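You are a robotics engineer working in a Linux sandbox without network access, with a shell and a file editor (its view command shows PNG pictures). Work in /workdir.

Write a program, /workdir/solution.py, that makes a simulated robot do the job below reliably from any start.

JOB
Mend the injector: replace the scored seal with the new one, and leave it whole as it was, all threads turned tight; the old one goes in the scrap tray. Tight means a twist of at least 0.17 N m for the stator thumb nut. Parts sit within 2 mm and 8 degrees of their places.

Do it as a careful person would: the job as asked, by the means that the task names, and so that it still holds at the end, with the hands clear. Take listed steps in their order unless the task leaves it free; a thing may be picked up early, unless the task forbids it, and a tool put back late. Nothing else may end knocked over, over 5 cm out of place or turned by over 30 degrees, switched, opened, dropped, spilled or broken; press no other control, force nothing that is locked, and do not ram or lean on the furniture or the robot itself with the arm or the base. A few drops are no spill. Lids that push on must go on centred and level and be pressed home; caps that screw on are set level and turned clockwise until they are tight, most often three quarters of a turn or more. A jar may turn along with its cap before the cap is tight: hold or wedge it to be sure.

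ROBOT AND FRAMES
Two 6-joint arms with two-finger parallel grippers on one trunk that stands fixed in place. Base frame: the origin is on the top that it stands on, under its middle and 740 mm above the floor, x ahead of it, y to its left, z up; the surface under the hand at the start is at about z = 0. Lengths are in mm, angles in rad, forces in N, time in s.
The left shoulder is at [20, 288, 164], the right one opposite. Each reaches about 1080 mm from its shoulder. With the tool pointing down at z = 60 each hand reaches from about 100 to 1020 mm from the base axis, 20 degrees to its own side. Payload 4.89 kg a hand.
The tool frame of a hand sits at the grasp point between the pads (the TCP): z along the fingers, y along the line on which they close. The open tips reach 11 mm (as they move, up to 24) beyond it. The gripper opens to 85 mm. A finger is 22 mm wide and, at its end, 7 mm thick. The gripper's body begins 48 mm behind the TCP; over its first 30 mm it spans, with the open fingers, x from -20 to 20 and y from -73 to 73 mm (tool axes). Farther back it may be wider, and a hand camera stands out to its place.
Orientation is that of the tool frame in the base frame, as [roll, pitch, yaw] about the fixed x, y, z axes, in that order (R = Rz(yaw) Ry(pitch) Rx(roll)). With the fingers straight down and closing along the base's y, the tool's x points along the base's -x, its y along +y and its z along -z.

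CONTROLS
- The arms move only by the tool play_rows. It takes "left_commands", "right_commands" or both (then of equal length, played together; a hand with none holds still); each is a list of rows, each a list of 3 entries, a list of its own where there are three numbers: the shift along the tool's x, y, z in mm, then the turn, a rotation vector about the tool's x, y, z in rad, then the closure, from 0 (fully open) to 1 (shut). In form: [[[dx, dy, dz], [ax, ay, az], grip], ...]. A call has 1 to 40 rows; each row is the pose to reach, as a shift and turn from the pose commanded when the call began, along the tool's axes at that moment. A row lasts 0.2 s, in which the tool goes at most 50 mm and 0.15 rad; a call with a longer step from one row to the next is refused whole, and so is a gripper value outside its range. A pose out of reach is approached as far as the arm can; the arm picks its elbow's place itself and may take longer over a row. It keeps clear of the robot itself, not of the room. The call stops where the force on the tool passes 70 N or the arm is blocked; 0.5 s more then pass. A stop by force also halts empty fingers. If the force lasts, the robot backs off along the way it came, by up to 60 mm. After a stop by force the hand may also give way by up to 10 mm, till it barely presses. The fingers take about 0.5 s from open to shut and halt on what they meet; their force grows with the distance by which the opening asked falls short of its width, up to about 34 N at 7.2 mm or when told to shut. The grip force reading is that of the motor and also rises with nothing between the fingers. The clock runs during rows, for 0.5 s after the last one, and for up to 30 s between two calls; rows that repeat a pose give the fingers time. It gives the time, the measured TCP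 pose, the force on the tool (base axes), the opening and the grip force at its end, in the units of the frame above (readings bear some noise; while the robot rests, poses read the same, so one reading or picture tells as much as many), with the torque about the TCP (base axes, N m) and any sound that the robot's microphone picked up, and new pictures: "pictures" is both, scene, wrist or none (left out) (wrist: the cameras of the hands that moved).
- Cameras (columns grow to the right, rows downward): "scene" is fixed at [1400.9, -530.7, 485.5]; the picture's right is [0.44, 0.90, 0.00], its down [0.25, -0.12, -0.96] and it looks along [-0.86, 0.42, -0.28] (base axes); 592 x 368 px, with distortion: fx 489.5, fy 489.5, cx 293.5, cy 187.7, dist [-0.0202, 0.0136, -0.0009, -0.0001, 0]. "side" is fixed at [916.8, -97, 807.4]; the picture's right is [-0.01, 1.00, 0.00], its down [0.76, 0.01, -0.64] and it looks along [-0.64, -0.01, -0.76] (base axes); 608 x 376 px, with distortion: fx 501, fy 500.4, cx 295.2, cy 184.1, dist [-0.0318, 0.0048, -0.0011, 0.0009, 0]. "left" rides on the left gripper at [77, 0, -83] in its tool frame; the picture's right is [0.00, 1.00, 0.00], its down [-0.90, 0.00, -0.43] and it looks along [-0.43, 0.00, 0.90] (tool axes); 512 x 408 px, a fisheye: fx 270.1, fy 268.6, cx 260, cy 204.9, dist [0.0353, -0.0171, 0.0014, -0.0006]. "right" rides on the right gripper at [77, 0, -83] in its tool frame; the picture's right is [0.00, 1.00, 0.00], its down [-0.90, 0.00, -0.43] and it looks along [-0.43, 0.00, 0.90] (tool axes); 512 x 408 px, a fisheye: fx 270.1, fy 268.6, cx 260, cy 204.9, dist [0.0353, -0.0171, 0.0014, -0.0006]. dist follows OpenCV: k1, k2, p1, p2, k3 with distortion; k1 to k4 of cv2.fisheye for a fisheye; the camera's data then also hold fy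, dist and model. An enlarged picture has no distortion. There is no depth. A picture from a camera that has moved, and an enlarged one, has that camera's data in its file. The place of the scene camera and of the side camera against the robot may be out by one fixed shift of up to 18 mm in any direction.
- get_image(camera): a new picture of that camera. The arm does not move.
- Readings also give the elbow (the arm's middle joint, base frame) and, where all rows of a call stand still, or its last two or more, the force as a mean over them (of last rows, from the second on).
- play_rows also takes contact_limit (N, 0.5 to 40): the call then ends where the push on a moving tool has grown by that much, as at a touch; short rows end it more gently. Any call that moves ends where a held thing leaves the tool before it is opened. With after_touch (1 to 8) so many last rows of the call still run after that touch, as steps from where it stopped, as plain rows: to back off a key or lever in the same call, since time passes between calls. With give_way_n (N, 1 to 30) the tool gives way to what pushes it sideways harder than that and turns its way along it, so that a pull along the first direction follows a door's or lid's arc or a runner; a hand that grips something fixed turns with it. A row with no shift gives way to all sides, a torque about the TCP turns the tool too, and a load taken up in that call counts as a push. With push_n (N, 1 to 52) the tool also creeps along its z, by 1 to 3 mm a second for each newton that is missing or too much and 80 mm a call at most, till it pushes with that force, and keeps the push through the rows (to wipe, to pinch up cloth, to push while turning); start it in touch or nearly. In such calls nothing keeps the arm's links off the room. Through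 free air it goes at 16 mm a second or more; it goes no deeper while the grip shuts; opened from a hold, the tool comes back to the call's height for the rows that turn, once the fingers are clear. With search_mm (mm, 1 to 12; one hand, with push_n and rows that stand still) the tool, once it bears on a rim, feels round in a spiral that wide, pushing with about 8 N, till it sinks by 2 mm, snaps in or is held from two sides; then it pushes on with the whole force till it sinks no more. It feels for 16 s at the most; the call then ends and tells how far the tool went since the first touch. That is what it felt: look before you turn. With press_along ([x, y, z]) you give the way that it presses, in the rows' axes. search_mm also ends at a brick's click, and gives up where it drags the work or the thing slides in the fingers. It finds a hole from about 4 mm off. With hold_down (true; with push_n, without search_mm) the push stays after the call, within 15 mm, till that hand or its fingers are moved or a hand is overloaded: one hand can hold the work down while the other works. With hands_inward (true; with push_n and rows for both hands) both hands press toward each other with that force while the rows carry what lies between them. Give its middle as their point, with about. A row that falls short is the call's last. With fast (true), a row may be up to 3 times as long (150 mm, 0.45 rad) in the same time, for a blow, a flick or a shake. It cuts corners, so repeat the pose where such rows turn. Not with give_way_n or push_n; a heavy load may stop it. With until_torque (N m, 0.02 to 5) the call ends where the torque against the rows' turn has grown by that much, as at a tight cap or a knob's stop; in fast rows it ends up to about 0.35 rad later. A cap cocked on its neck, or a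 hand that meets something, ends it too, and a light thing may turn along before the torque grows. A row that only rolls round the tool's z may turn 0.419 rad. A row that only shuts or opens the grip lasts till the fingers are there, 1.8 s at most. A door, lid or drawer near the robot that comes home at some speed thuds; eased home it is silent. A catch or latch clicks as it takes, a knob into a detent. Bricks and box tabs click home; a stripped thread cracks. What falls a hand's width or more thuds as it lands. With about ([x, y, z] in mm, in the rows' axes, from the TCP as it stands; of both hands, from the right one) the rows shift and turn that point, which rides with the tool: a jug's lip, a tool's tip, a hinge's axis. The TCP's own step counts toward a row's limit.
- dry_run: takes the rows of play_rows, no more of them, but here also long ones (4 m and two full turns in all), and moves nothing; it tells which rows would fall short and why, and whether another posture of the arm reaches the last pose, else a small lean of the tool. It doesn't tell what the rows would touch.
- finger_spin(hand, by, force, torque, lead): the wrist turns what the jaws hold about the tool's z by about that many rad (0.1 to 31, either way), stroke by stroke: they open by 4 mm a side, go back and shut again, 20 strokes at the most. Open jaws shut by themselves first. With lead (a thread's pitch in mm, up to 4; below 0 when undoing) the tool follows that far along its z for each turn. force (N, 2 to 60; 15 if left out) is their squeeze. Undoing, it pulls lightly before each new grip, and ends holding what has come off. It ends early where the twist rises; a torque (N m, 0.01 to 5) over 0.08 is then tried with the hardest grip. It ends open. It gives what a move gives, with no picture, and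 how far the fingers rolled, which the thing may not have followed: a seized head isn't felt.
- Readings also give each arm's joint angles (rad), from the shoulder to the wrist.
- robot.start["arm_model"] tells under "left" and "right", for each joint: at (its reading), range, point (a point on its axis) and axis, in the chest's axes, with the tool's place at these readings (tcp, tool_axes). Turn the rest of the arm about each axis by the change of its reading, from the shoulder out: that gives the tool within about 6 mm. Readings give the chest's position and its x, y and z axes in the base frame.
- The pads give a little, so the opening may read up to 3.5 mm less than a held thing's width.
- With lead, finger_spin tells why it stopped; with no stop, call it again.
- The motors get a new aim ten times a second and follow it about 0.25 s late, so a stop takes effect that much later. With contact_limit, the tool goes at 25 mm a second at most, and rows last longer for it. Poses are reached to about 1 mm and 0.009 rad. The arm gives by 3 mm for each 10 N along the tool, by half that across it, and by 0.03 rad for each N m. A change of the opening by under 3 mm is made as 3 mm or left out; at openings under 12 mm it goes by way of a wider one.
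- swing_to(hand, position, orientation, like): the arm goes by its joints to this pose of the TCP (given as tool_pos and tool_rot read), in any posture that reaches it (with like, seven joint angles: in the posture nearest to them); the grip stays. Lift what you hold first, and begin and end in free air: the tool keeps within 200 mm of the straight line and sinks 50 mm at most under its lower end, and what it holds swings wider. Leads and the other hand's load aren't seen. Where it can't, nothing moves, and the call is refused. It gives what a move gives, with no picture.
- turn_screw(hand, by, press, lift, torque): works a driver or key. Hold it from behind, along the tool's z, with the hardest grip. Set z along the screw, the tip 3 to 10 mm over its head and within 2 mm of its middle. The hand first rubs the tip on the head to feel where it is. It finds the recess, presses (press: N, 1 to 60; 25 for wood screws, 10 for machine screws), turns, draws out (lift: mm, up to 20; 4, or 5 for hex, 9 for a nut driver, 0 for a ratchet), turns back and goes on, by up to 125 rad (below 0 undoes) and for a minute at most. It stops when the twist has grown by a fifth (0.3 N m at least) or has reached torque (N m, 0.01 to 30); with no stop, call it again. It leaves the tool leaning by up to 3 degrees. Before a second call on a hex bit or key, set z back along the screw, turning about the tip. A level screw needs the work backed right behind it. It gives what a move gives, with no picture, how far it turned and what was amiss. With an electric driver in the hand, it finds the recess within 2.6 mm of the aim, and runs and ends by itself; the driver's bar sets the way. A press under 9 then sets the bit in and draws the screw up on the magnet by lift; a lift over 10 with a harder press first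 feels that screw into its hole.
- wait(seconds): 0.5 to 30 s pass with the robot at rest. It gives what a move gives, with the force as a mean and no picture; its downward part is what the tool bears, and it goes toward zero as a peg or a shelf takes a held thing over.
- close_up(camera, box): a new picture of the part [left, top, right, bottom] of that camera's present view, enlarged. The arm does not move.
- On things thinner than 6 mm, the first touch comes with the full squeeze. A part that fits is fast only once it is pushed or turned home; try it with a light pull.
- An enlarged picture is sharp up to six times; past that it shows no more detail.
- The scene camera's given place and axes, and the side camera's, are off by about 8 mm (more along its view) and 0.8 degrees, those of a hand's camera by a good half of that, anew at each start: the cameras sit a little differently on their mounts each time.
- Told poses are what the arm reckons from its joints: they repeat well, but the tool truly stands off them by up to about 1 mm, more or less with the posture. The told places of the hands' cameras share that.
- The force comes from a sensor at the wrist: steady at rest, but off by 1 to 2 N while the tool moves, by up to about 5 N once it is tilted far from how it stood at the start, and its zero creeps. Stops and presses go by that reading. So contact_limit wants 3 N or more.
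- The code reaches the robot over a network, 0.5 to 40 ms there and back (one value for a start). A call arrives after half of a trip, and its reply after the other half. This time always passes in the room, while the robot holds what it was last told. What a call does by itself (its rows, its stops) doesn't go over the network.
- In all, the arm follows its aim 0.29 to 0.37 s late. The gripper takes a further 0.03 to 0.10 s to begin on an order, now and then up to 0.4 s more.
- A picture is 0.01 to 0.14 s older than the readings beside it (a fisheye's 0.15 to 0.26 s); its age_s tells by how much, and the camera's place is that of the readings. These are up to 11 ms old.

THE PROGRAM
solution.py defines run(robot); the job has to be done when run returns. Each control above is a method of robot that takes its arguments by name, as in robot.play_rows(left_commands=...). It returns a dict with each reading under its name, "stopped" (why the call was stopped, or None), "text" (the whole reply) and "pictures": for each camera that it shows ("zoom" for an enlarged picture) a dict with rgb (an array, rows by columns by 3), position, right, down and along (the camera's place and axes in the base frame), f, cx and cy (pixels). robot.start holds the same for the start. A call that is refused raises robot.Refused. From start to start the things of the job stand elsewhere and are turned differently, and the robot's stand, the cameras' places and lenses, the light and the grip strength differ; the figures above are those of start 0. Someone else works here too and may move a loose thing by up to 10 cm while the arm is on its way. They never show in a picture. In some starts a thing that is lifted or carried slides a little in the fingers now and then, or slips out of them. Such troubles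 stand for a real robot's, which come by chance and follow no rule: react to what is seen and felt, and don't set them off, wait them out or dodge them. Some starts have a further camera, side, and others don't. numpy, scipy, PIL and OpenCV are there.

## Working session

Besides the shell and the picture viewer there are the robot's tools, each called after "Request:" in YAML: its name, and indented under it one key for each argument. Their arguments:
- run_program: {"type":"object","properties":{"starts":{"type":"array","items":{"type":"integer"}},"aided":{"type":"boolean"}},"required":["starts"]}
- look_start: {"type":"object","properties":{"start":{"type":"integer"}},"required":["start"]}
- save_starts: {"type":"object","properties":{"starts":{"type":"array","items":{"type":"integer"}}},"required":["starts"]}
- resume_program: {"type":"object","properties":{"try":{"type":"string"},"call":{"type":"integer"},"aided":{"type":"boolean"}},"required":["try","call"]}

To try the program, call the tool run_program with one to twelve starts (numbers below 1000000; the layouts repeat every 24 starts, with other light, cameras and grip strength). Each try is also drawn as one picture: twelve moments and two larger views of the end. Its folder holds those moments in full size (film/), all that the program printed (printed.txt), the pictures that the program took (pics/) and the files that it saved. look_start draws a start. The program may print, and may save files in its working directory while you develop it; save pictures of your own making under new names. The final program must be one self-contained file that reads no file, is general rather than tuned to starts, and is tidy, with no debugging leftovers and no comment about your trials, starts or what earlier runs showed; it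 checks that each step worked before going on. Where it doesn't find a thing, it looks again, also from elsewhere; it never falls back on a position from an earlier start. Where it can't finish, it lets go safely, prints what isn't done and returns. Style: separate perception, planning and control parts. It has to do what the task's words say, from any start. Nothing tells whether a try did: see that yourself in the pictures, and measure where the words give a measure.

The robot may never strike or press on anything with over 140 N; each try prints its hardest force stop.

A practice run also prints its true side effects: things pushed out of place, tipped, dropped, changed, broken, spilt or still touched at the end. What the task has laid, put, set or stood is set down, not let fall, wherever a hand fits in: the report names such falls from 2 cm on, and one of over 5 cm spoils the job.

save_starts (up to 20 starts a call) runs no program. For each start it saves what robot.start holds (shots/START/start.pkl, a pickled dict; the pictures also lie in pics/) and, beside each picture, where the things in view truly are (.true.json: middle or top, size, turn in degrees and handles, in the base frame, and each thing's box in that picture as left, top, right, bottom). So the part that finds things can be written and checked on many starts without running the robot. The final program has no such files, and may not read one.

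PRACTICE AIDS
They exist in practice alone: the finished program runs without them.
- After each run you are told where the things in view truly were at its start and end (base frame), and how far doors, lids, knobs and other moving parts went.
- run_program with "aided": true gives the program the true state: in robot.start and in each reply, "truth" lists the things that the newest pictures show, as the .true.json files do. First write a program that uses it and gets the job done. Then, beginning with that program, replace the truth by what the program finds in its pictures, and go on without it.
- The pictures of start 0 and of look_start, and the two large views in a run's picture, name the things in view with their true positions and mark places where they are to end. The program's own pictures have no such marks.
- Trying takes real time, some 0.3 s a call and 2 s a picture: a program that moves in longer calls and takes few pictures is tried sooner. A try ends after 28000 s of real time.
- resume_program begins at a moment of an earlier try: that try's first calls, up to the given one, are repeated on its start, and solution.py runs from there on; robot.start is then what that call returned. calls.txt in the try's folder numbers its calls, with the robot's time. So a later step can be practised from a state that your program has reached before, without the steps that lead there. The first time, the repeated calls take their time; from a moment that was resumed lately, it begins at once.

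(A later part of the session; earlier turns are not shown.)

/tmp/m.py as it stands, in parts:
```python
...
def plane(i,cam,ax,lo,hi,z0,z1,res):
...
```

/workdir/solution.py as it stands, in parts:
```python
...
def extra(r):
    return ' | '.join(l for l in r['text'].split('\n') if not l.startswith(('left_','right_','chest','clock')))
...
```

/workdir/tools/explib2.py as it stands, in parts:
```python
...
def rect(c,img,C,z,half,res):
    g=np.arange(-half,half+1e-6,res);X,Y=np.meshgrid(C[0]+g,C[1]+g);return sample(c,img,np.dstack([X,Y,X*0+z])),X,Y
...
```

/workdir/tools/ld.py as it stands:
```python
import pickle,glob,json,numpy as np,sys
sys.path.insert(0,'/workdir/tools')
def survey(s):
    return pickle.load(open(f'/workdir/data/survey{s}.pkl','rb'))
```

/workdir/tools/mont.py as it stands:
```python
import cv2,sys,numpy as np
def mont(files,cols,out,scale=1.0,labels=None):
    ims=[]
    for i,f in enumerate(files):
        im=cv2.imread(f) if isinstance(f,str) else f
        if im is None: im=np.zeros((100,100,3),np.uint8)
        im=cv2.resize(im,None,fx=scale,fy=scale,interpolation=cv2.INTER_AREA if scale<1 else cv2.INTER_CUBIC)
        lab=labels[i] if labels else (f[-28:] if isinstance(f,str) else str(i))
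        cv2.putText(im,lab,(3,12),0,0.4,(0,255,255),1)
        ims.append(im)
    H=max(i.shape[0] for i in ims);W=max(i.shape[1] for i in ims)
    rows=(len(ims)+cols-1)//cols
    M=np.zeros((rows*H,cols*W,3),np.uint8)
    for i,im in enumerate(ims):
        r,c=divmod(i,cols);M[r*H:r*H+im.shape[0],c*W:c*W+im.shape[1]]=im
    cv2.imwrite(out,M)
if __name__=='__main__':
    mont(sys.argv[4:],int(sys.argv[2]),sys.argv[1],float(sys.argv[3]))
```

View /workdir/view/a.png

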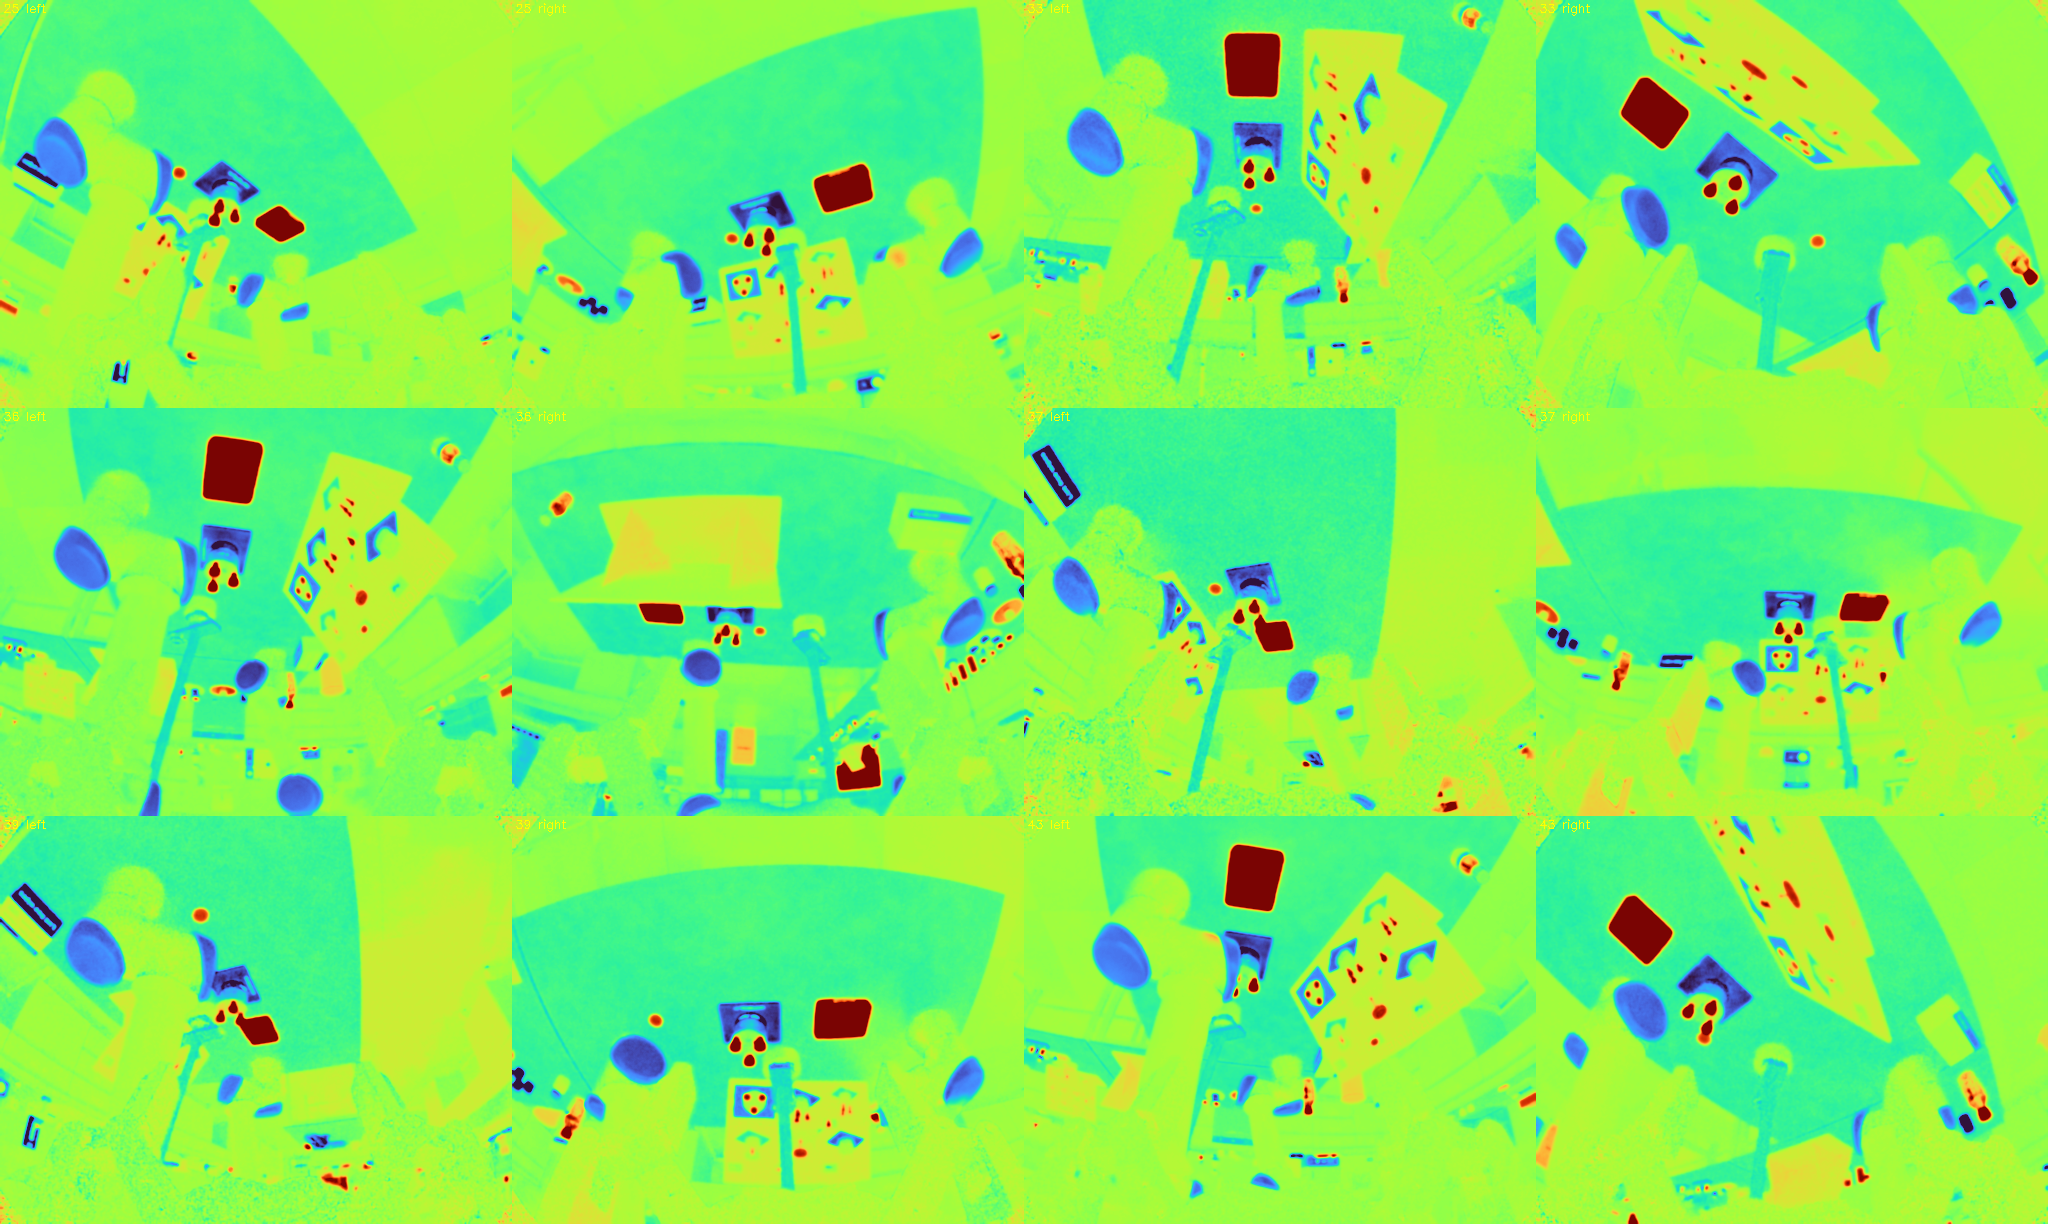

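```bash
cd /workdir && cp runs/010_start0/data.pkl data/d010_0.pkl; cp runs/010_start20/data.pkl data/d010_20.pkl; cp runs/012_start0/data.pkl data/d012_0.pkl; cp runs/013_start0/data.pkl data/d013_0.pkl; cat > /tmp/a.py <<'E'
import sys;sys.path.insert(0,'tools')
from ld import *;from mont import mont
ims=[];lab=[];seen={}
for f in('d010_20','d012_0','d013_0'):
    for d in pickle.load(open(f'data/{f}.pkl','rb')):
        k=d['tag'];seen[k]=seen.get(k,0)+1
        print(f,k,np.round(d['p']),np.round(d['P']),round(d['z']['f']))
        if seen[k]<2 or (k=='bare'):ims.append(d['z']['rgb'][...,::-1].copy());lab.append(f+' '+k)
mont(ims,5,'view/a.png',.8,lab)
p,t,r,st=survey(24);print(st['arm_model']['left'])
E
python3 /tmp/a.py
```

```text
d010_20 cal [ 279. -123.  159.] [ 279. -123.  107.] 752
d010_20 cal [ 315. -123.  200.] [ 279. -123.  107.] 716
d010_20 cal [ 279. -123.  150.] [ 279. -123.  107.] 744
d010_20 cal [ 265. -154.  200.] [ 279. -123.  107.] 719
d010_20 cal [ 279. -123.  150.] [ 279. -123.  107.] 744
d010_20 cal [ 278. -103.  149.] [ 279. -123.  107.] 718
d010_20 atnut [ 310. -118.  126.] [ 309. -119.  114.] 1037
d010_20 heldnut [ 309. -118.  174.] [ 309. -118.  154.] 1283
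d010_20 nut [170. -20.  90.] [170 -20  25] 1339
d010_20 atnut [262. -98. 126.] [261. -98. 114.] 1039
d010_20 heldnut [261. -98. 175.] [261. -98. 155.] 1283
d010_20 nut [370.  10.  90.] [370  10  25] 1340
d010_20 atnut [ 267. -149.  126.] [ 267. -149.  114.] 1038
d010_20 heldnut [ 268. -150.  149.] [ 268. -150.  129.] 1283
d010_20 nut [119.  42.  90.] [370  70  25] 1117
d010_20 stator [ 249. -126.  150.] [ 279. -122.   95.] 713
d010_20 stator [ 249. -127.  136.] [ 279. -122.   95.] 576
d012_0 atstator [ 317. -102.  110.] [ 317. -104.   95.] 503
d012_0 heldstator [ 317. -102.  160.] [ 317. -104.  140.] 510
d012_0 tablestator [ 430. -115.   99.] [ 430. -115.   30.] 707
d012_0 oldseal [ 318. -104.  150.] [ 317. -104.   80.] 868
d012_0 oldseal [ 329. -132.  129.] [ 317. -104.   80.] 698
d012_0 atseal [ 317. -102.   91.] [ 317. -104.   76.] 1027
d012_0 heldold [ 316. -102.  140.] [ 317. -104.  124.] 1030
d012_0 tray [ 497. -232.   99.] [ 497. -231.    4.] 448
d012_0 bare [ 317. -104.  150.] [ 317. -104.   80.] 869
d012_0 bare [ 329. -132.  130.] [ 317. -104.   80.] 697
d012_0 bare [ 317. -104.  130.] [ 317. -104.   70.] 1493
d012_0 bare [ 317. -104.  130.] [ 317. -104.   70.] 1495
d013_0 stator [ 318. -105.  135.] [ 317. -104.  100.] 1084
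d013_0 newseal [217.  37.  55.] [217.  36.   9.] 1199
d013_0 heldnew [ 317. -102.  140.] [ 318. -104.  124.] 1132
d013_0 heldnew [ 317. -102.   99.] [ 318. -104.   84.] 1128
d013_0 seated [ 316. -102.  135.] [ 318. -104.   76.] 1208
d013_0 tablestator [ 480. -101.   90.] [ 481. -102.   38.] 698
d013_0 heldstator [ 317. -102.  152.] [ 318. -104.  142.] 640
d013_0 stator [ 317. -102.  150.] [ 318. -104.  100.] 926
d013_0 nut [331.  20.  75.] [331.  20.  30.] 1327
d013_0 heldnut [ 299. -127.  146.] [ 299. -127.  134.] 652
d013_0 nut [386.  -0.  75.] [386.   0.  30.] 1326
d013_0 heldnut [ 347. -108.  146.] [ 347. -108.  134.] 654
{'at': [0.42848, 0.28274, 0.00017, 1.29154, 1.57376, 1.57097, 0.42935], 'range': [[-2.96706, 2.96706], [-1.65806, 1.95477], [0.0, 0.0], [0.03491, 2.86234], [-1.15192, 4.76475], [-2.96706, 2.96706], [-3.05433, 3.05433]], 'point': [[60.0, 420.0, 0.0], [2.7, 294.5, 0.0], [2.7, 294.5, 0.0], [164.9, 364.4, 408.2], [521.5, 201.5, 406.8], [468.7, 86.0, 406.8], [559.6, 44.4, 306.8]], 'axis': [[0.0, 0.0, -1.0], [0.4155, 0.9096, 0.0], [0.0, 0.0, 0.0], [0.4155, 0.9096, 0.0], [-0.4155, -0.9096, 0.0], [0.9096, -0.4155, -0.0006], [0.0005, -0.0003, 1.0]], 'slides': [False, False, False, False, False, False, False], 'tcp': [559.6, 44.5, 164.7], 'tool_axes': [[-1.0, -0.0008, 0.0005], [-0.0008, 1.0, 0.0003], [-0.0005, 0.0003, -1.0]]}
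```

View /workdir/view/a.png

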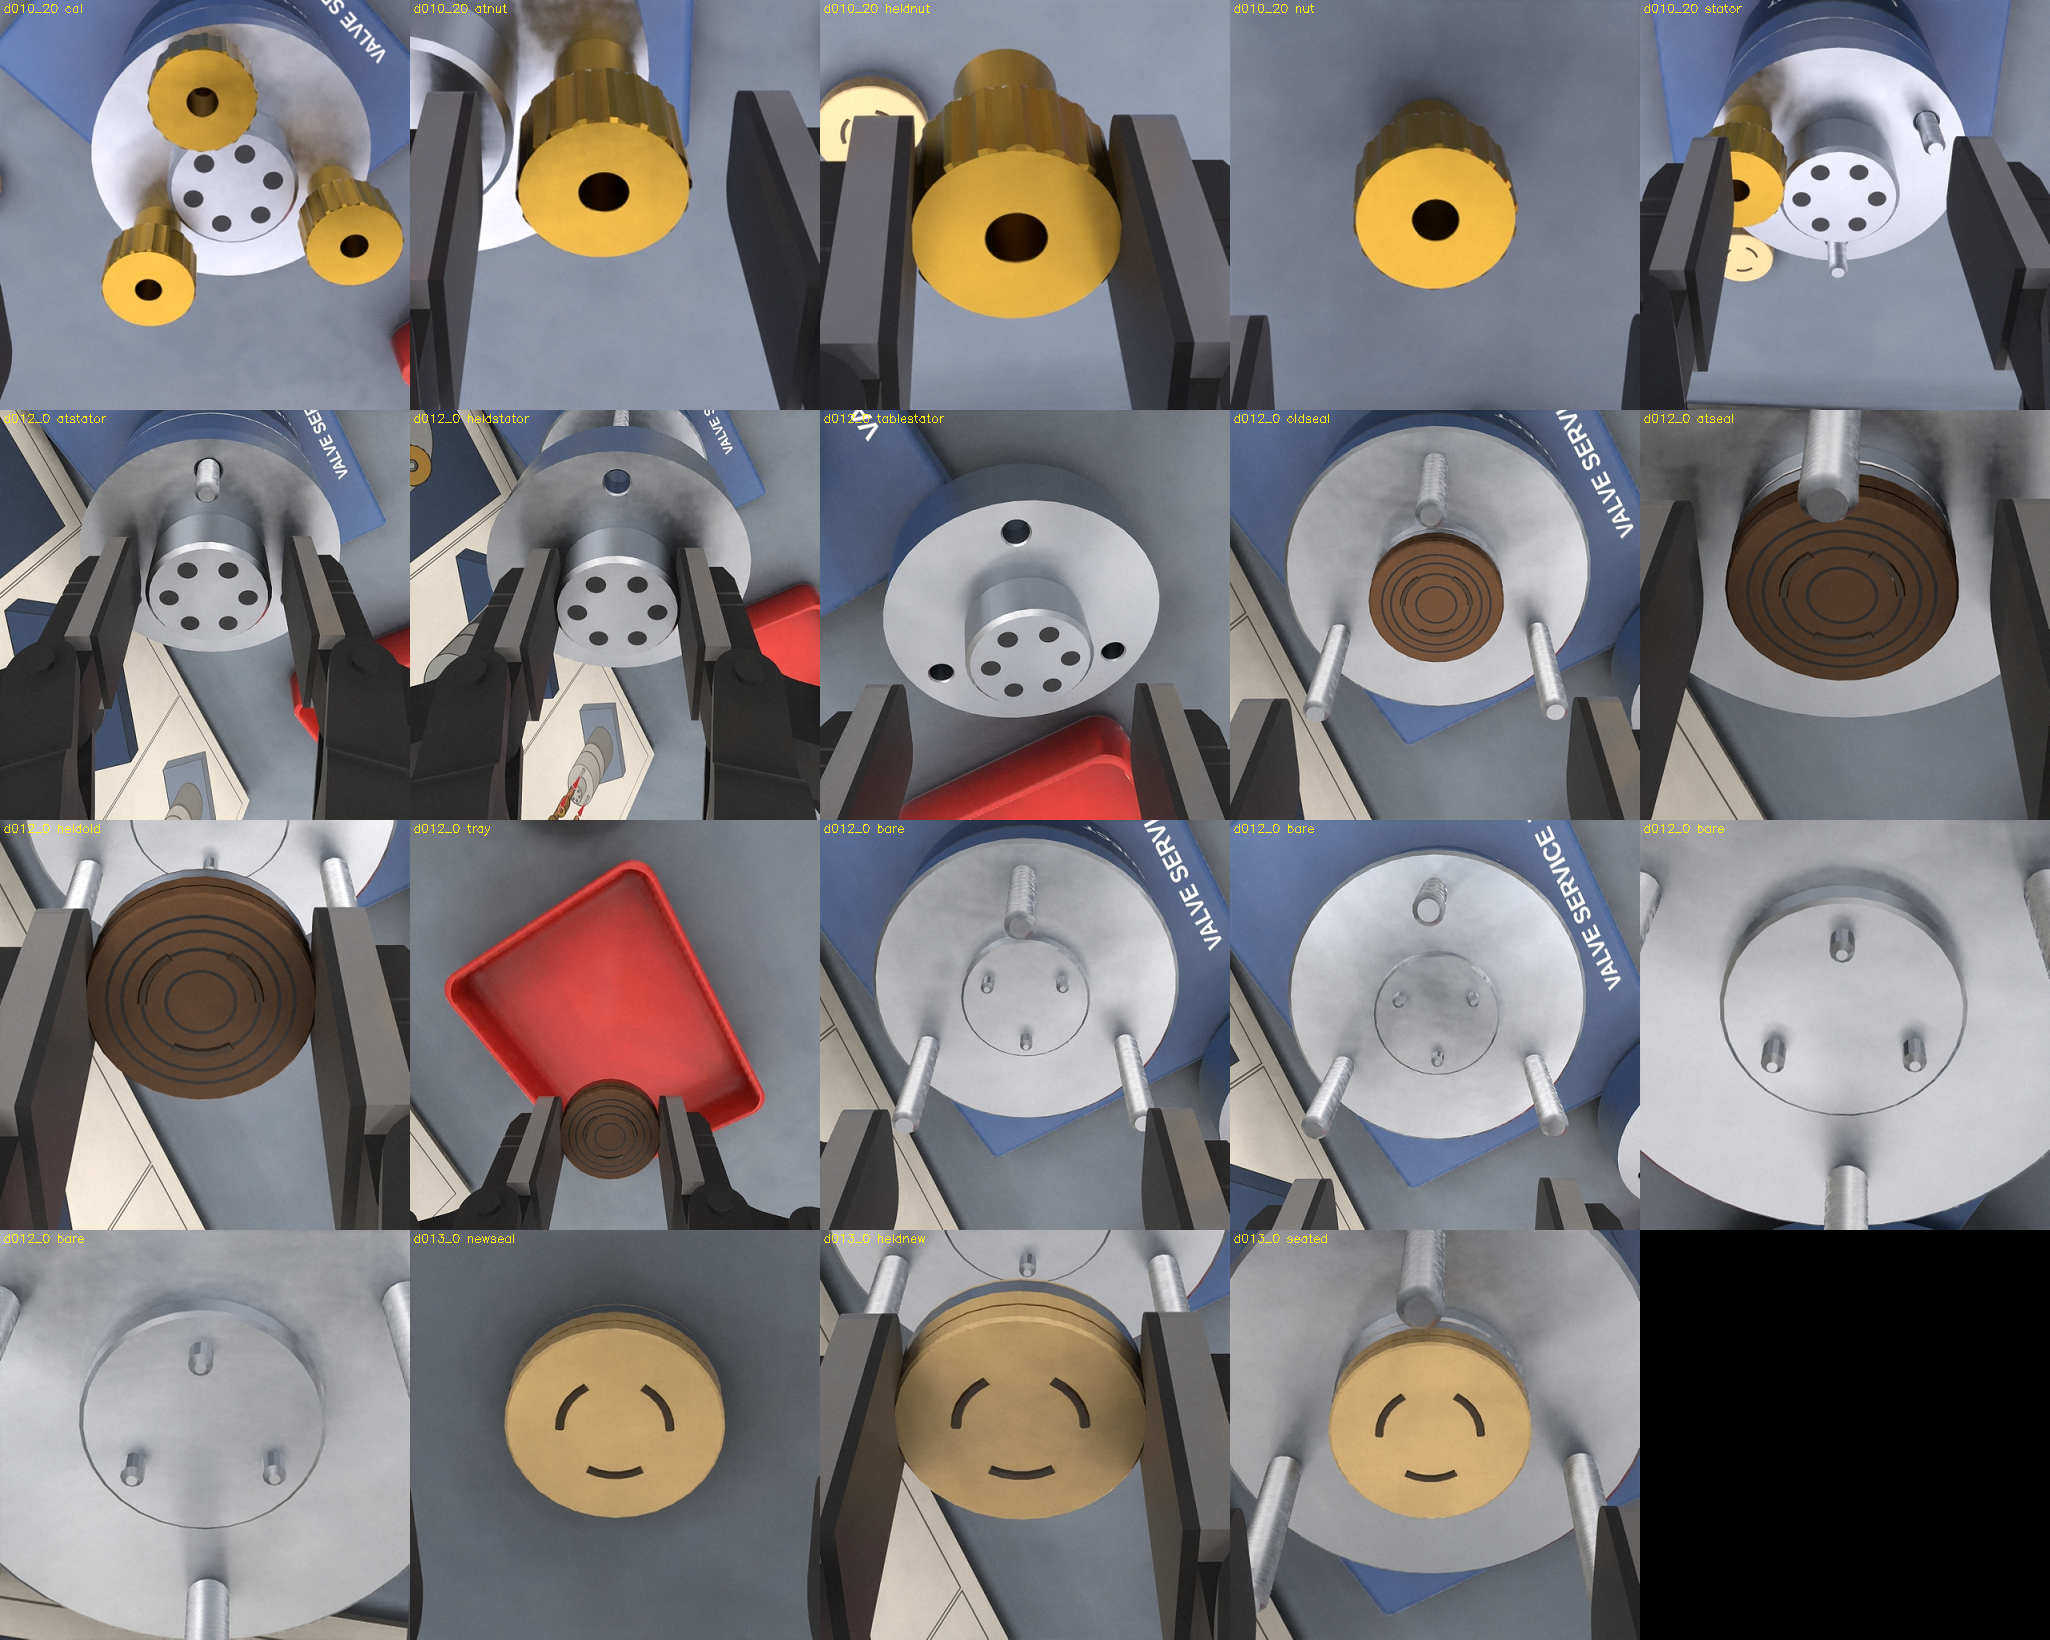

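```bash
cd /workdir && cat > /tmp/a.py <<'E'
import sys;sys.path.insert(0,'tools')
from ld import *
for s in range(24):
    T={}
    for f in sorted(glob.glob(f'shots/{s}/**/*.true.json',recursive=True)):
        d=json.load(open(f)); d=d['things'] if isinstance(d,dict) else d
        for t in d:
            if 'centre' in t:T[(t['name'],)+tuple(np.round(np.array(t['centre'][:2])/5))]=t
    p,t,r,st=survey(s+24)
    for x in list(t.values())+st['truth']:
        if 'centre' in x:T[(x['name'],)+tuple(np.round(np.array(x['centre'][:2])/5))]=x
    o=[]
    for x in T.values():
        if any(k in x['name'] for k in('seal','stator','inject','jig','leaflet','tray')):continue
        c=np.array(x['centre'][:2]);d=min(np.hypot(c[0]-60,abs(c[1])-420),9999)
        if d<420 or np.hypot(c[0]-200,c[1])<500:o.append((x['name'][:12],c.astype(int).tolist(),int(x['foot_top_z'][1]),int(d)))
    print(s,o)
print({x['name']:x.get('size') for s in range(24,48) for x in survey(s)[1].values()})
E
python3 /tmp/a.py
```

```text
0 [('amber bottle', [394, -658], 100, 410)]
1 []
2 [('amber bottle', [549, 281], 100, 508)]
3 []
4 []
5 []
6 []
7 []
8 []
9 []
10 []
11 []
12 []
13 []
14 []
15 []
16 []
17 []
18 []
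19 []
20 []
21 []
22 []
23 []
{'new seal': [32.0, 32.0, 9.0], 'valve stator': [78.0, 78.0, 38.0], 'stator thumb nut': [24.0, 24.0, 30.0], 'scrap': [124.0, 94.0], 'leaflet': [420.0, 193.0, 265.0], 'scrap tray': [130.0, 100.0, 26.0], 'injector body': [144.0, 116.0, 98.0], 'amber bottle': [50.0, 50.0, 100.0], 'lint free wipes box': [160.0, 100.0, 70.0], 'chemical jar': [52.0, 52.0, 85.0]}
```

```bash
cd /workdir && cat > /tmp/a.py <<'E'
import sys;sys.path.insert(0,'tools')
from ld import *;from mont import mont
exec(open('tools/explib.py').read());exec(open('tools/explib2.py').read())
ims=[];lab=[]
for s in range(24,48):
    p,t,r,st=survey(s)
    c='left' if abs(p['left']['position'][1])<abs(p['right']['position'][1]) else 'right'
    im,X,Y=rect(p[c],p[c]['rgb'][...,::-1].copy(),[100,0],0,800,4)
    for y in(420,-420):cv2.circle(im,(190,200+y//4),55,(0,255,0),1)
    ims.append(np.ascontiguousarray(im[::-1]));lab.append(f'{s} {c}')
mont(ims,6,'view/a.png',.85,lab)
E
python3 /tmp/a.py
```

```text
(no output)
```

View /workdir/view/a.png

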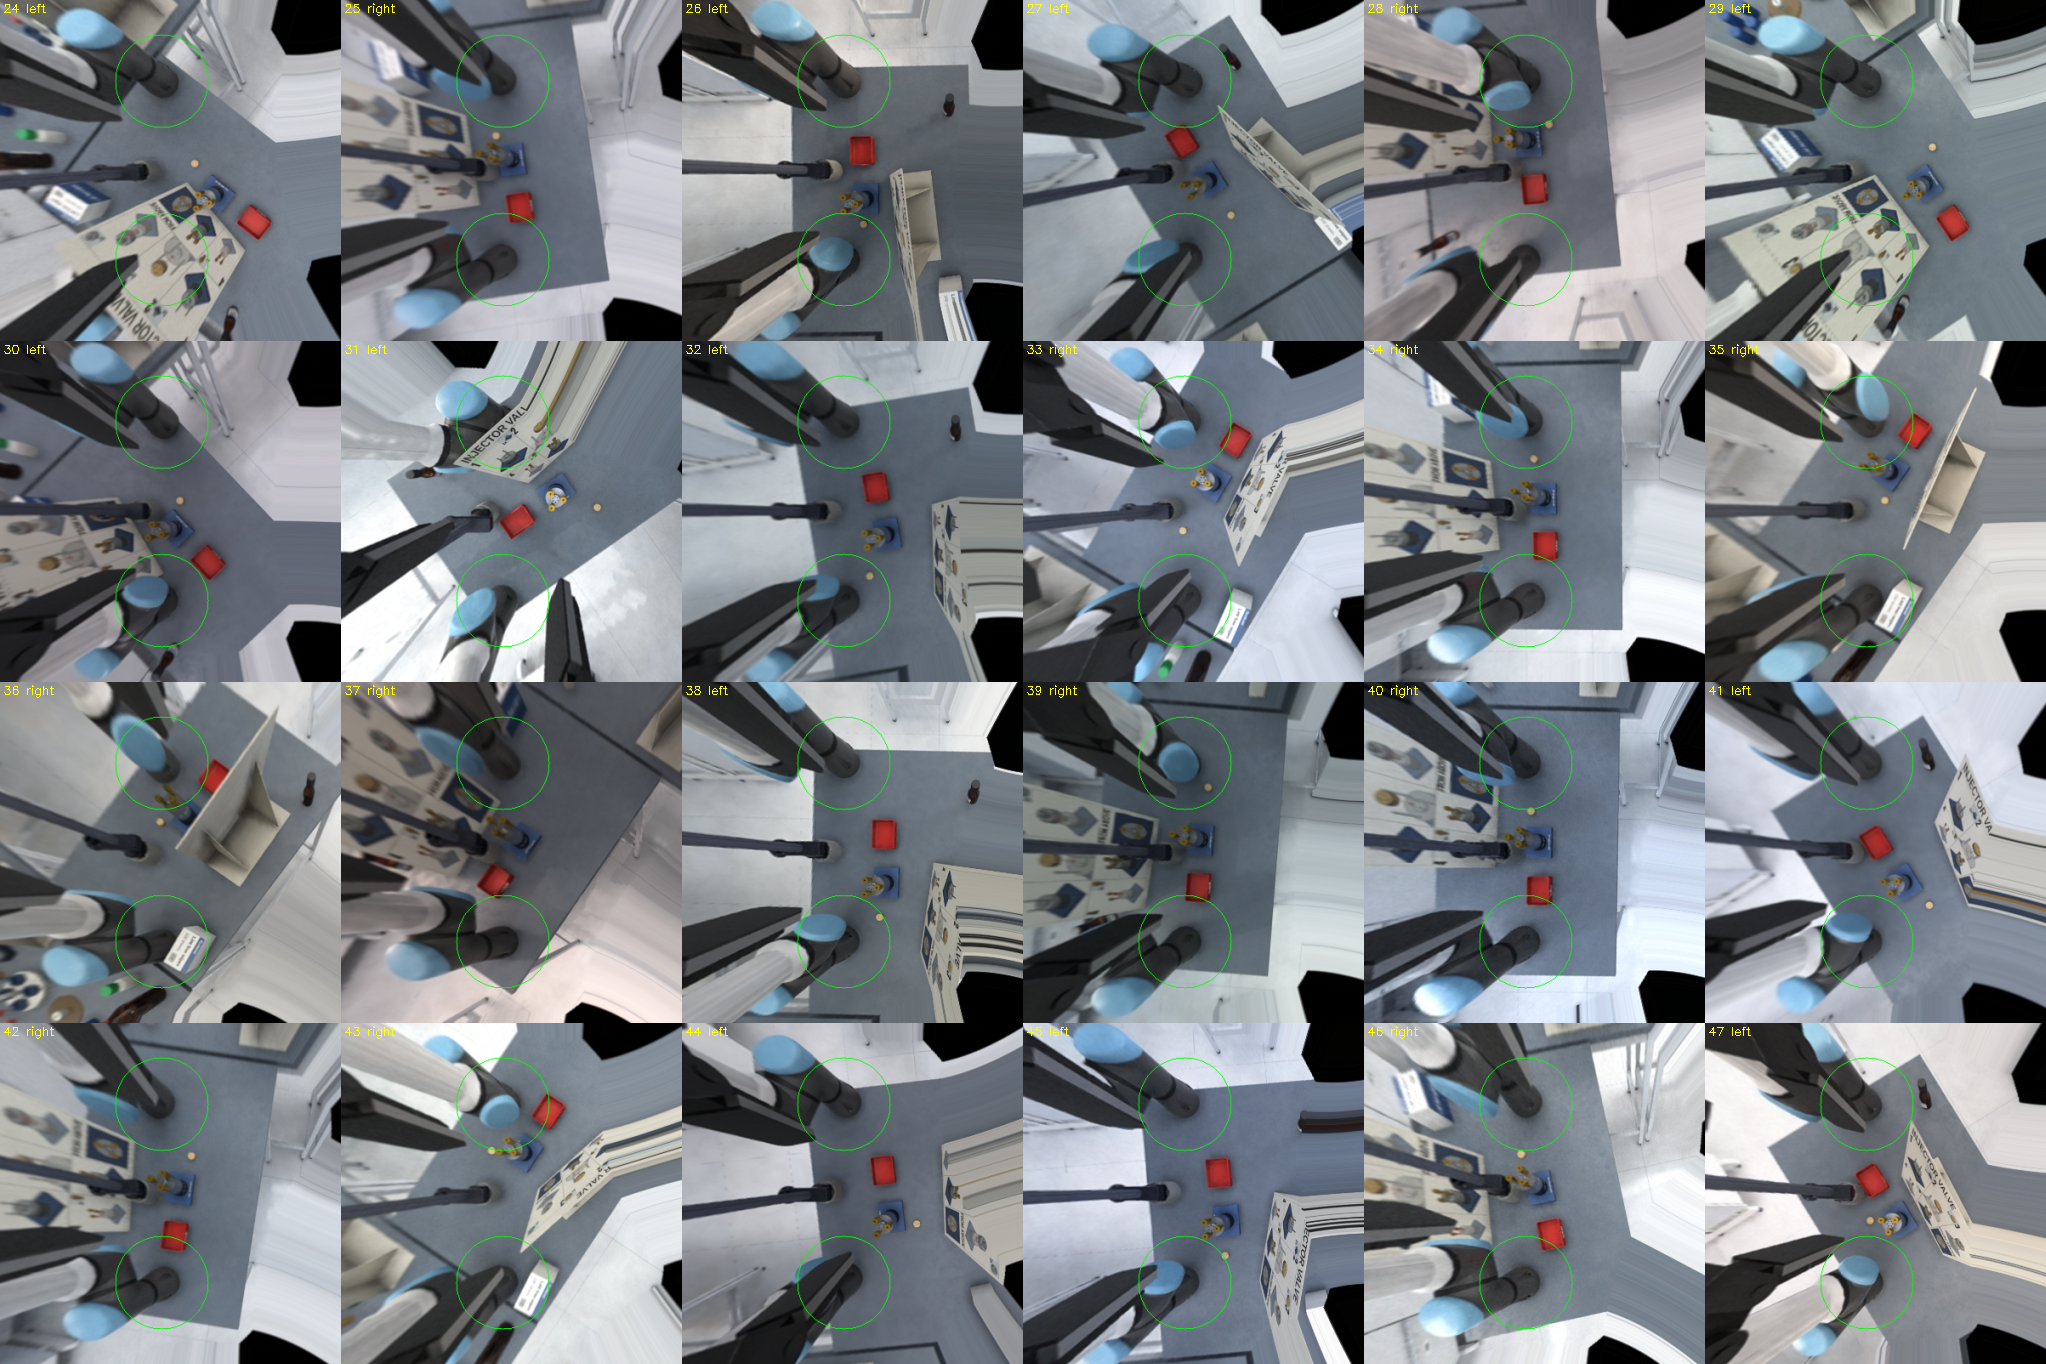

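```bash
cd /workdir && cat > src/a_model.py <<'E'
"""Replace the rotor seal of the injector valve.

The parts of this file, in order: dimensions and geometry, perception (pictures in, places out),
planning (places in, poses and paths out), control (poses in, robot calls out) and the job.

Lengths are in mm and angles in rad, in the base frame. A *place* is (x, y, angle) of an upright
thing. A *pose* of a hand is (x, y, z, yaw, lean): yaw is the bearing of the tool's x axis, the
camera's side, and lean turns the fingers from straight down about the line on which they close.
"""
import itertools
from collections import namedtuple

import cv2
import numpy as np
from scipy import ndimage
from scipy.optimize import least_squares
from scipy.spatial.transform import Rotation

# ======================================================================================
# Dimensions and geometry
# ======================================================================================

TURN = 2 * np.pi
THIRD = TURN / 3

JIG_HALF, JIG_TOP = (72.0, 58.0), 10.0
BODY_RADIUS, BODY_TOP = 39.0, 62.0
STUD_CIRCLE, STUD_TOP = 30.0, 98.0
ROTOR_TOP, PIN_CIRCLE = 67.0, 10.0
SEAL_RADIUS, SEAL_HEIGHT, GROOVE_CIRCLE = 16.0, 9.0, 7.62
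STATOR_HEIGHT, FLANGE_HEIGHT, BOSS_RADIUS = 38.0, 22.0, 16.8
PORT_CIRCLE, PORT_RADIUS = 10.6, 2.65
NUT_RADIUS, NUT_HEIGHT, BORE_RADIUS, PITCH = 12.0, 30.0, 3.42, 1.0
STATOR_TOP = BODY_TOP + STATOR_HEIGHT
NUT_TOP = BODY_TOP + FLANGE_HEIGHT + NUT_HEIGHT
TRAY_HALF, TRAY_FLOOR, TRAY_TOP = (65.0, 50.0), 4.0, 26.0
LEAFLET_HALF, LEAFLET_RIDGE = (210.0, 96.0), (55.0, 265.0)

SIDES = {"left": -1.0, "right": 1.0}
ARM_BASE = {"left": np.array([60.0, 420.0, 164.0]), "right": np.array([60.0, -420.0, 164.0])}
UPPER_ARM, FOREARM, WRIST_OFFSET, WRIST_LINK, TOOL_LENGTH = 425.0, 392.0, 134.0, 100.0, 242.0
ROLL_LIMIT = 2.92
FULL_OPENING = 85.0
UP = np.array([0.0, 0.0, 1.0])


def wrap(angle, period=TURN):
    """The equivalent of the angle that is nearest to zero."""
    return (angle + period / 2) % period - period / 2


def bearing(angle):
    """Unit vectors in the plane."""
    return np.stack([np.cos(angle), np.sin(angle)], axis=-1)


def ring(centre, radius, count, phase=0.0):
    """Points evenly spaced on a circle."""
    return np.asarray(centre)[:2] + radius * bearing(phase + TURN * np.arange(count) / count)


def at_height(xy, z):
    """Points of the plane, lifted to a height."""
    xy = np.asarray(xy, float)[..., :2]
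    return np.concatenate([xy, np.broadcast_to(z, xy.shape[:-1])[..., None]], axis=-1)


def turned(angle):
    """The rotation about the vertical."""
    cos, sin = np.cos(angle), np.sin(angle)
    return np.array([[cos, -sin, 0.0], [sin, cos, 0.0], [0.0, 0.0, 1.0]])


def placed(points, place):
    """Points of a thing's own frame, in the base frame."""
    return np.asarray(points, float) @ turned(place[2]).T + at_height(place, 0.0)


def grid(centre, half, step):
    """A square grid of points in the plane, indexed by row (y) and column (x)."""
    ticks = step * np.arange(-round(half / step), round(half / step) + 1)
    return np.stack(np.meshgrid(centre[0] + ticks, centre[1] + ticks), axis=-1)


def stud_angle(injector, index=0):
    """The bearing of a stud from the injector's axis."""
    return injector[2] + TURN / 4 + index * THIRD


def tool_axes(pose):
    """The tool's axes, as columns, for one pose or many."""
    pose = np.asarray(pose, float)
    ahead = at_height(bearing(pose[..., 3]), 0.0)
    cos, sin = np.cos(pose[..., 4:5]), np.sin(pose[..., 4:5])
    return np.stack([cos * ahead - sin * UP, np.cross(ahead, UP), -sin * ahead - cos * UP], -1)


def heading_of(side, wrist):
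    """The bearing of the arm's plane when its wrist stands over a point."""
    away = np.asarray(wrist)[..., :2] - ARM_BASE[side][:2]
    distance = np.maximum(np.linalg.norm(away, axis=-1), WRIST_OFFSET)
    offset = SIDES[side] * np.arcsin(WRIST_OFFSET / distance)
    return np.arctan2(away[..., 1], away[..., 0]) - offset


def middle_yaw(side, xy):
    """The yaw in the middle of the wrist's range, for fingers that point down at xy."""
    return heading_of(side, xy) + np.pi


class Posture:
    """The arm, elbow up, at each of a number of poses."""

    def __init__(self, side, poses):
        poses = np.atleast_2d(poses)
        self.tcp, self.axes = poses[:, :3], tool_axes(poses)
        base, fingers = ARM_BASE[side], self.axes[..., 2]
        wrist = self.tcp - TOOL_LENGTH * fingers
        self.heading = heading_of(side, wrist)
        ahead = at_height(bearing(self.heading), 0.0)
        link = np.cross(fingers, np.cross(UP, ahead))
        off_axis = np.linalg.norm(link, axis=-1)
        link /= off_axis[:, None] + 1e-9
        bend = wrist - WRIST_LINK * link
        out, rise = np.sum((bend - base) * ahead, axis=-1), bend[:, 2] - base[2]
        span = np.hypot(out, rise)
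        spread = (UPPER_ARM ** 2 + span ** 2 - FOREARM ** 2) / (2 * UPPER_ARM * span)
        slope = (np.arctan2(rise, out) + np.arccos(np.clip(spread, -1, 1)))[:, None]
        elbow = base + UPPER_ARM * (np.cos(slope) * ahead + np.sin(slope) * UP)

        roll = np.arctan2(-np.sum(link * self.axes[..., 1], -1),
                          -np.sum(link * self.axes[..., 0], -1))
        wound = poses[:, 3] - self.heading - np.pi
        self.roll = wound + wrap(roll - wound)
        self.reachable = ((np.abs(self.roll) < ROLL_LIMIT + 0.03) & (span > 130) & (span < 800)
                          & (off_axis > 0.3) & (slope[:, 0] < 2.7)
                          & (np.linalg.norm((wrist - base)[:, :2], axis=-1) > 175))

        aside = SIDES[side] * np.cross(UP, ahead)
        shoulder = np.broadcast_to(base, elbow.shape)
        self.links = [  # as capsules: one end, the other end, radius
            (shoulder - 130 * UP, shoulder + 20 * UP, 66),
            (shoulder + 38 * aside, shoulder + 158 * aside, 60),
            (shoulder + 138 * aside, elbow + 138 * aside, 50),
            (elbow + 147 * aside, elbow + 27 * aside, 55),
            (elbow + 7 * aside, bend - 127 * aside, 40),
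            (bend - 147 * aside, bend, 42),
            (bend - 10 * link, wrist + 10 * link, 42),
            (wrist - 20 * fingers, self.tcp - 88 * fingers, 40)]

    def arm_balls(self):
        """Balls that fill the links: centres, radii and the link of each."""
        counts = (3, 4, 9, 3, 10, 4, 4, 5)
        centres = [np.linspace(a, b, n, axis=1) for (a, b, _), n in zip(self.links, counts)]
        link = np.repeat(np.arange(len(counts)), counts)
        return np.concatenate(centres, axis=1), np.array([r for *_, r in self.links])[link], link

    def hand_balls(self, opening, load=()):
        """Balls that fill the camera, the fingers and a load: centres and radii."""
        finger = [(opening / 2 + 3, 10, 12), (opening / 2 + 6, -10, 13),
                  (opening / 2 + 14, -32, 17), (0.3 * opening + 28, -60, 21)]
        balls = [(62, 0, -92, 24)] + [(0, s * y, z, r) for y, z, r in finger for s in (-1, 1)]
        balls = np.array(balls + list(load), float)
        return self.tcp[:, None] + balls[:, :3] @ self.axes.transpose(0, 2, 1), balls[:, 3]


E
cat > tools/build.sh <<'E'
#!/bin/bash
# tools/build.sh [extra.py]: concatenates src into solution.py
cd /workdir; cat src/*.py $1 > solution.py; python3 -c "import ast;ast.parse(open('solution.py').read())"; wc -l solution.py
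E
chmod +x tools/build.sh
cat >> tools/ld.py <<'E'
def src():
    return ''.join(open(f).read() for f in sorted(glob.glob('/workdir/src/*.py')))
def load(g):
    open('/tmp/sol.py','w').write(src());exec(compile(src(),'/tmp/sol.py','exec'),g)
np.set_printoptions(precision=2,suppress=True,linewidth=170)
from mont import mont
E
cat > /tmp/a.py <<'E'
import sys;sys.path.insert(0,'tools')
from ld import *;load(globals())
for s in(24,25,35):
    p,t,r,st=survey(s)
    for h in SIDES:
        R=Rotation.from_euler('xyz',r[h+'_tool_rot']).as_matrix();yaw=np.arctan2(R[1,0],R[0,0]);lean=np.arcsin(-R[2,0])
        pose=np.r_[r[h+'_tool_pos'],yaw,lean];P=Posture(h,pose)
        print(abs(tool_axes(pose)-R).max(),P.heading,wrap(P.roll),r[h+'_joint angles'][0],r[h+'_joint angles'][6],P.links[4][0],r[h+'_elbow'])
d=pickle.load(open('runs/009_start0/dry.pkl','rb'));print(type(d),len(d),str(d)[:1500])
print({k:v for k,v in p['left'].items() if k!='rgb'})
E
python3 /tmp/a.py
```

```text
0.003565724736433934 [-0.43] [-2.61] 0.428 -2.609 [[200.71 348.   558.58]] [199.9, 348.9, 559.0]
0.001535376571975819 [-0.07] [2.15] -0.073 -2.15 [[-102.69 -401.38  556.25]] [-103.0, -401.1, 555.9]
0.0014681679601912523 [0.28] [-2.48] -0.284 -2.477 [[ -8.47 392.67 582.62]] [-7.9, 393.0, 583.0]
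0.0005757960420557789 [0.37] [2.55] 0.367 -2.553 [[ 170.5  -369.99  571.39]] [171.0, -369.8, 571.1]
0.0035886483283786505 [1.27] [-2.85] -1.274 -2.854 [[ 61.63 401.37 588.65]] [61.9, 402.1, 589.2]
0.005591482375616828 [0.5] [2.68] 0.499 -2.679 [[ 234.94 -316.14  537.21]] [234.1, -317.0, 538.1]
<class 'tuple'> 3 ([([((89, 40, 300), 3.141592653589793), ((89, 40, 124), 3.141592653589793), ((89, 40, 124), 1.6415926535897931), ((89, 40, 124), 1.9415926535897932), ((89, 40, 124), 2.241592653589793), ((89, 40, 124), 2.541592653589793), ((89, 40, 124), 2.8415926535897933), ((89, 40, 124), 3.141592653589793), ((89, 40, 124), 3.441592653589793), ((89, 40, 124), 3.741592653589793), ((89, 40, 124), 4.0415926535897935), ((89, 40, 124), 4.341592653589793), ((89, 40, 124), 4.641592653589793), ((89, 40, 124), 4.941592653589793), ((89, 40, 124), 5.241592653589793), ((89, 40, 124), 5.5415926535897935), ((89, 40, 124), 5.841592653589792), ((89, 40, 124), 6.141592653589793), ((89, 40, 124), 6.441592653589793), ((89, 40, 124), 6.741592653589793), ((89, 40, 124), 7.0415926535897935), ((89, 40, 124), 7.341592653589793)], 'left hand would fall short: row 15, 16, 17, 18, 19, 20, 21, 22 (row 15: joint 6 at its end (1 is at the shoulder); short by 2.0 mm and 0.175 rad; another posture of the arm reaches the last pose)'), ([((250, 100, 300), 1.1415926535897931), ((89, 40, 300), 1.1415926535897931), ((89, 40, 124), 1.1415926535897931), ((89, 40, 124), 1.041592653589793), ((89, 40, 124), 0.7415926535897932), ((89, 40, 124), 0.4415926535897934), ((89, 40, 124), 0.14159265358979312), ((89, 40, 124), -0.1584073464102067), ((89, 40, 124), -0.45840734641020653), ((89, 40, 124), -0.7584073464102068), ((89, 40, 124), -1.058407346410207), ((89, 40, 124), -1.3584073464102069), ((89, 40, 124), -1.6584073464102067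), ((89, 
{'position': array([313.1, 758. , 525.6]), 'right': array([ 1.  ,  0.05, -0.  ]), 'down': array([ 0.03, -0.5 ,  0.87]), 'along': array([ 0.04, -0.86, -0.5 ]), 'f': 270.1, 'cx': 260.0, 'cy': 204.9, 'fy': 268.6, 'dist': array([ 0.04, -0.02,  0.  , -0.  ]), 'model': 'fisheye', 'age_s': 0.161}
```

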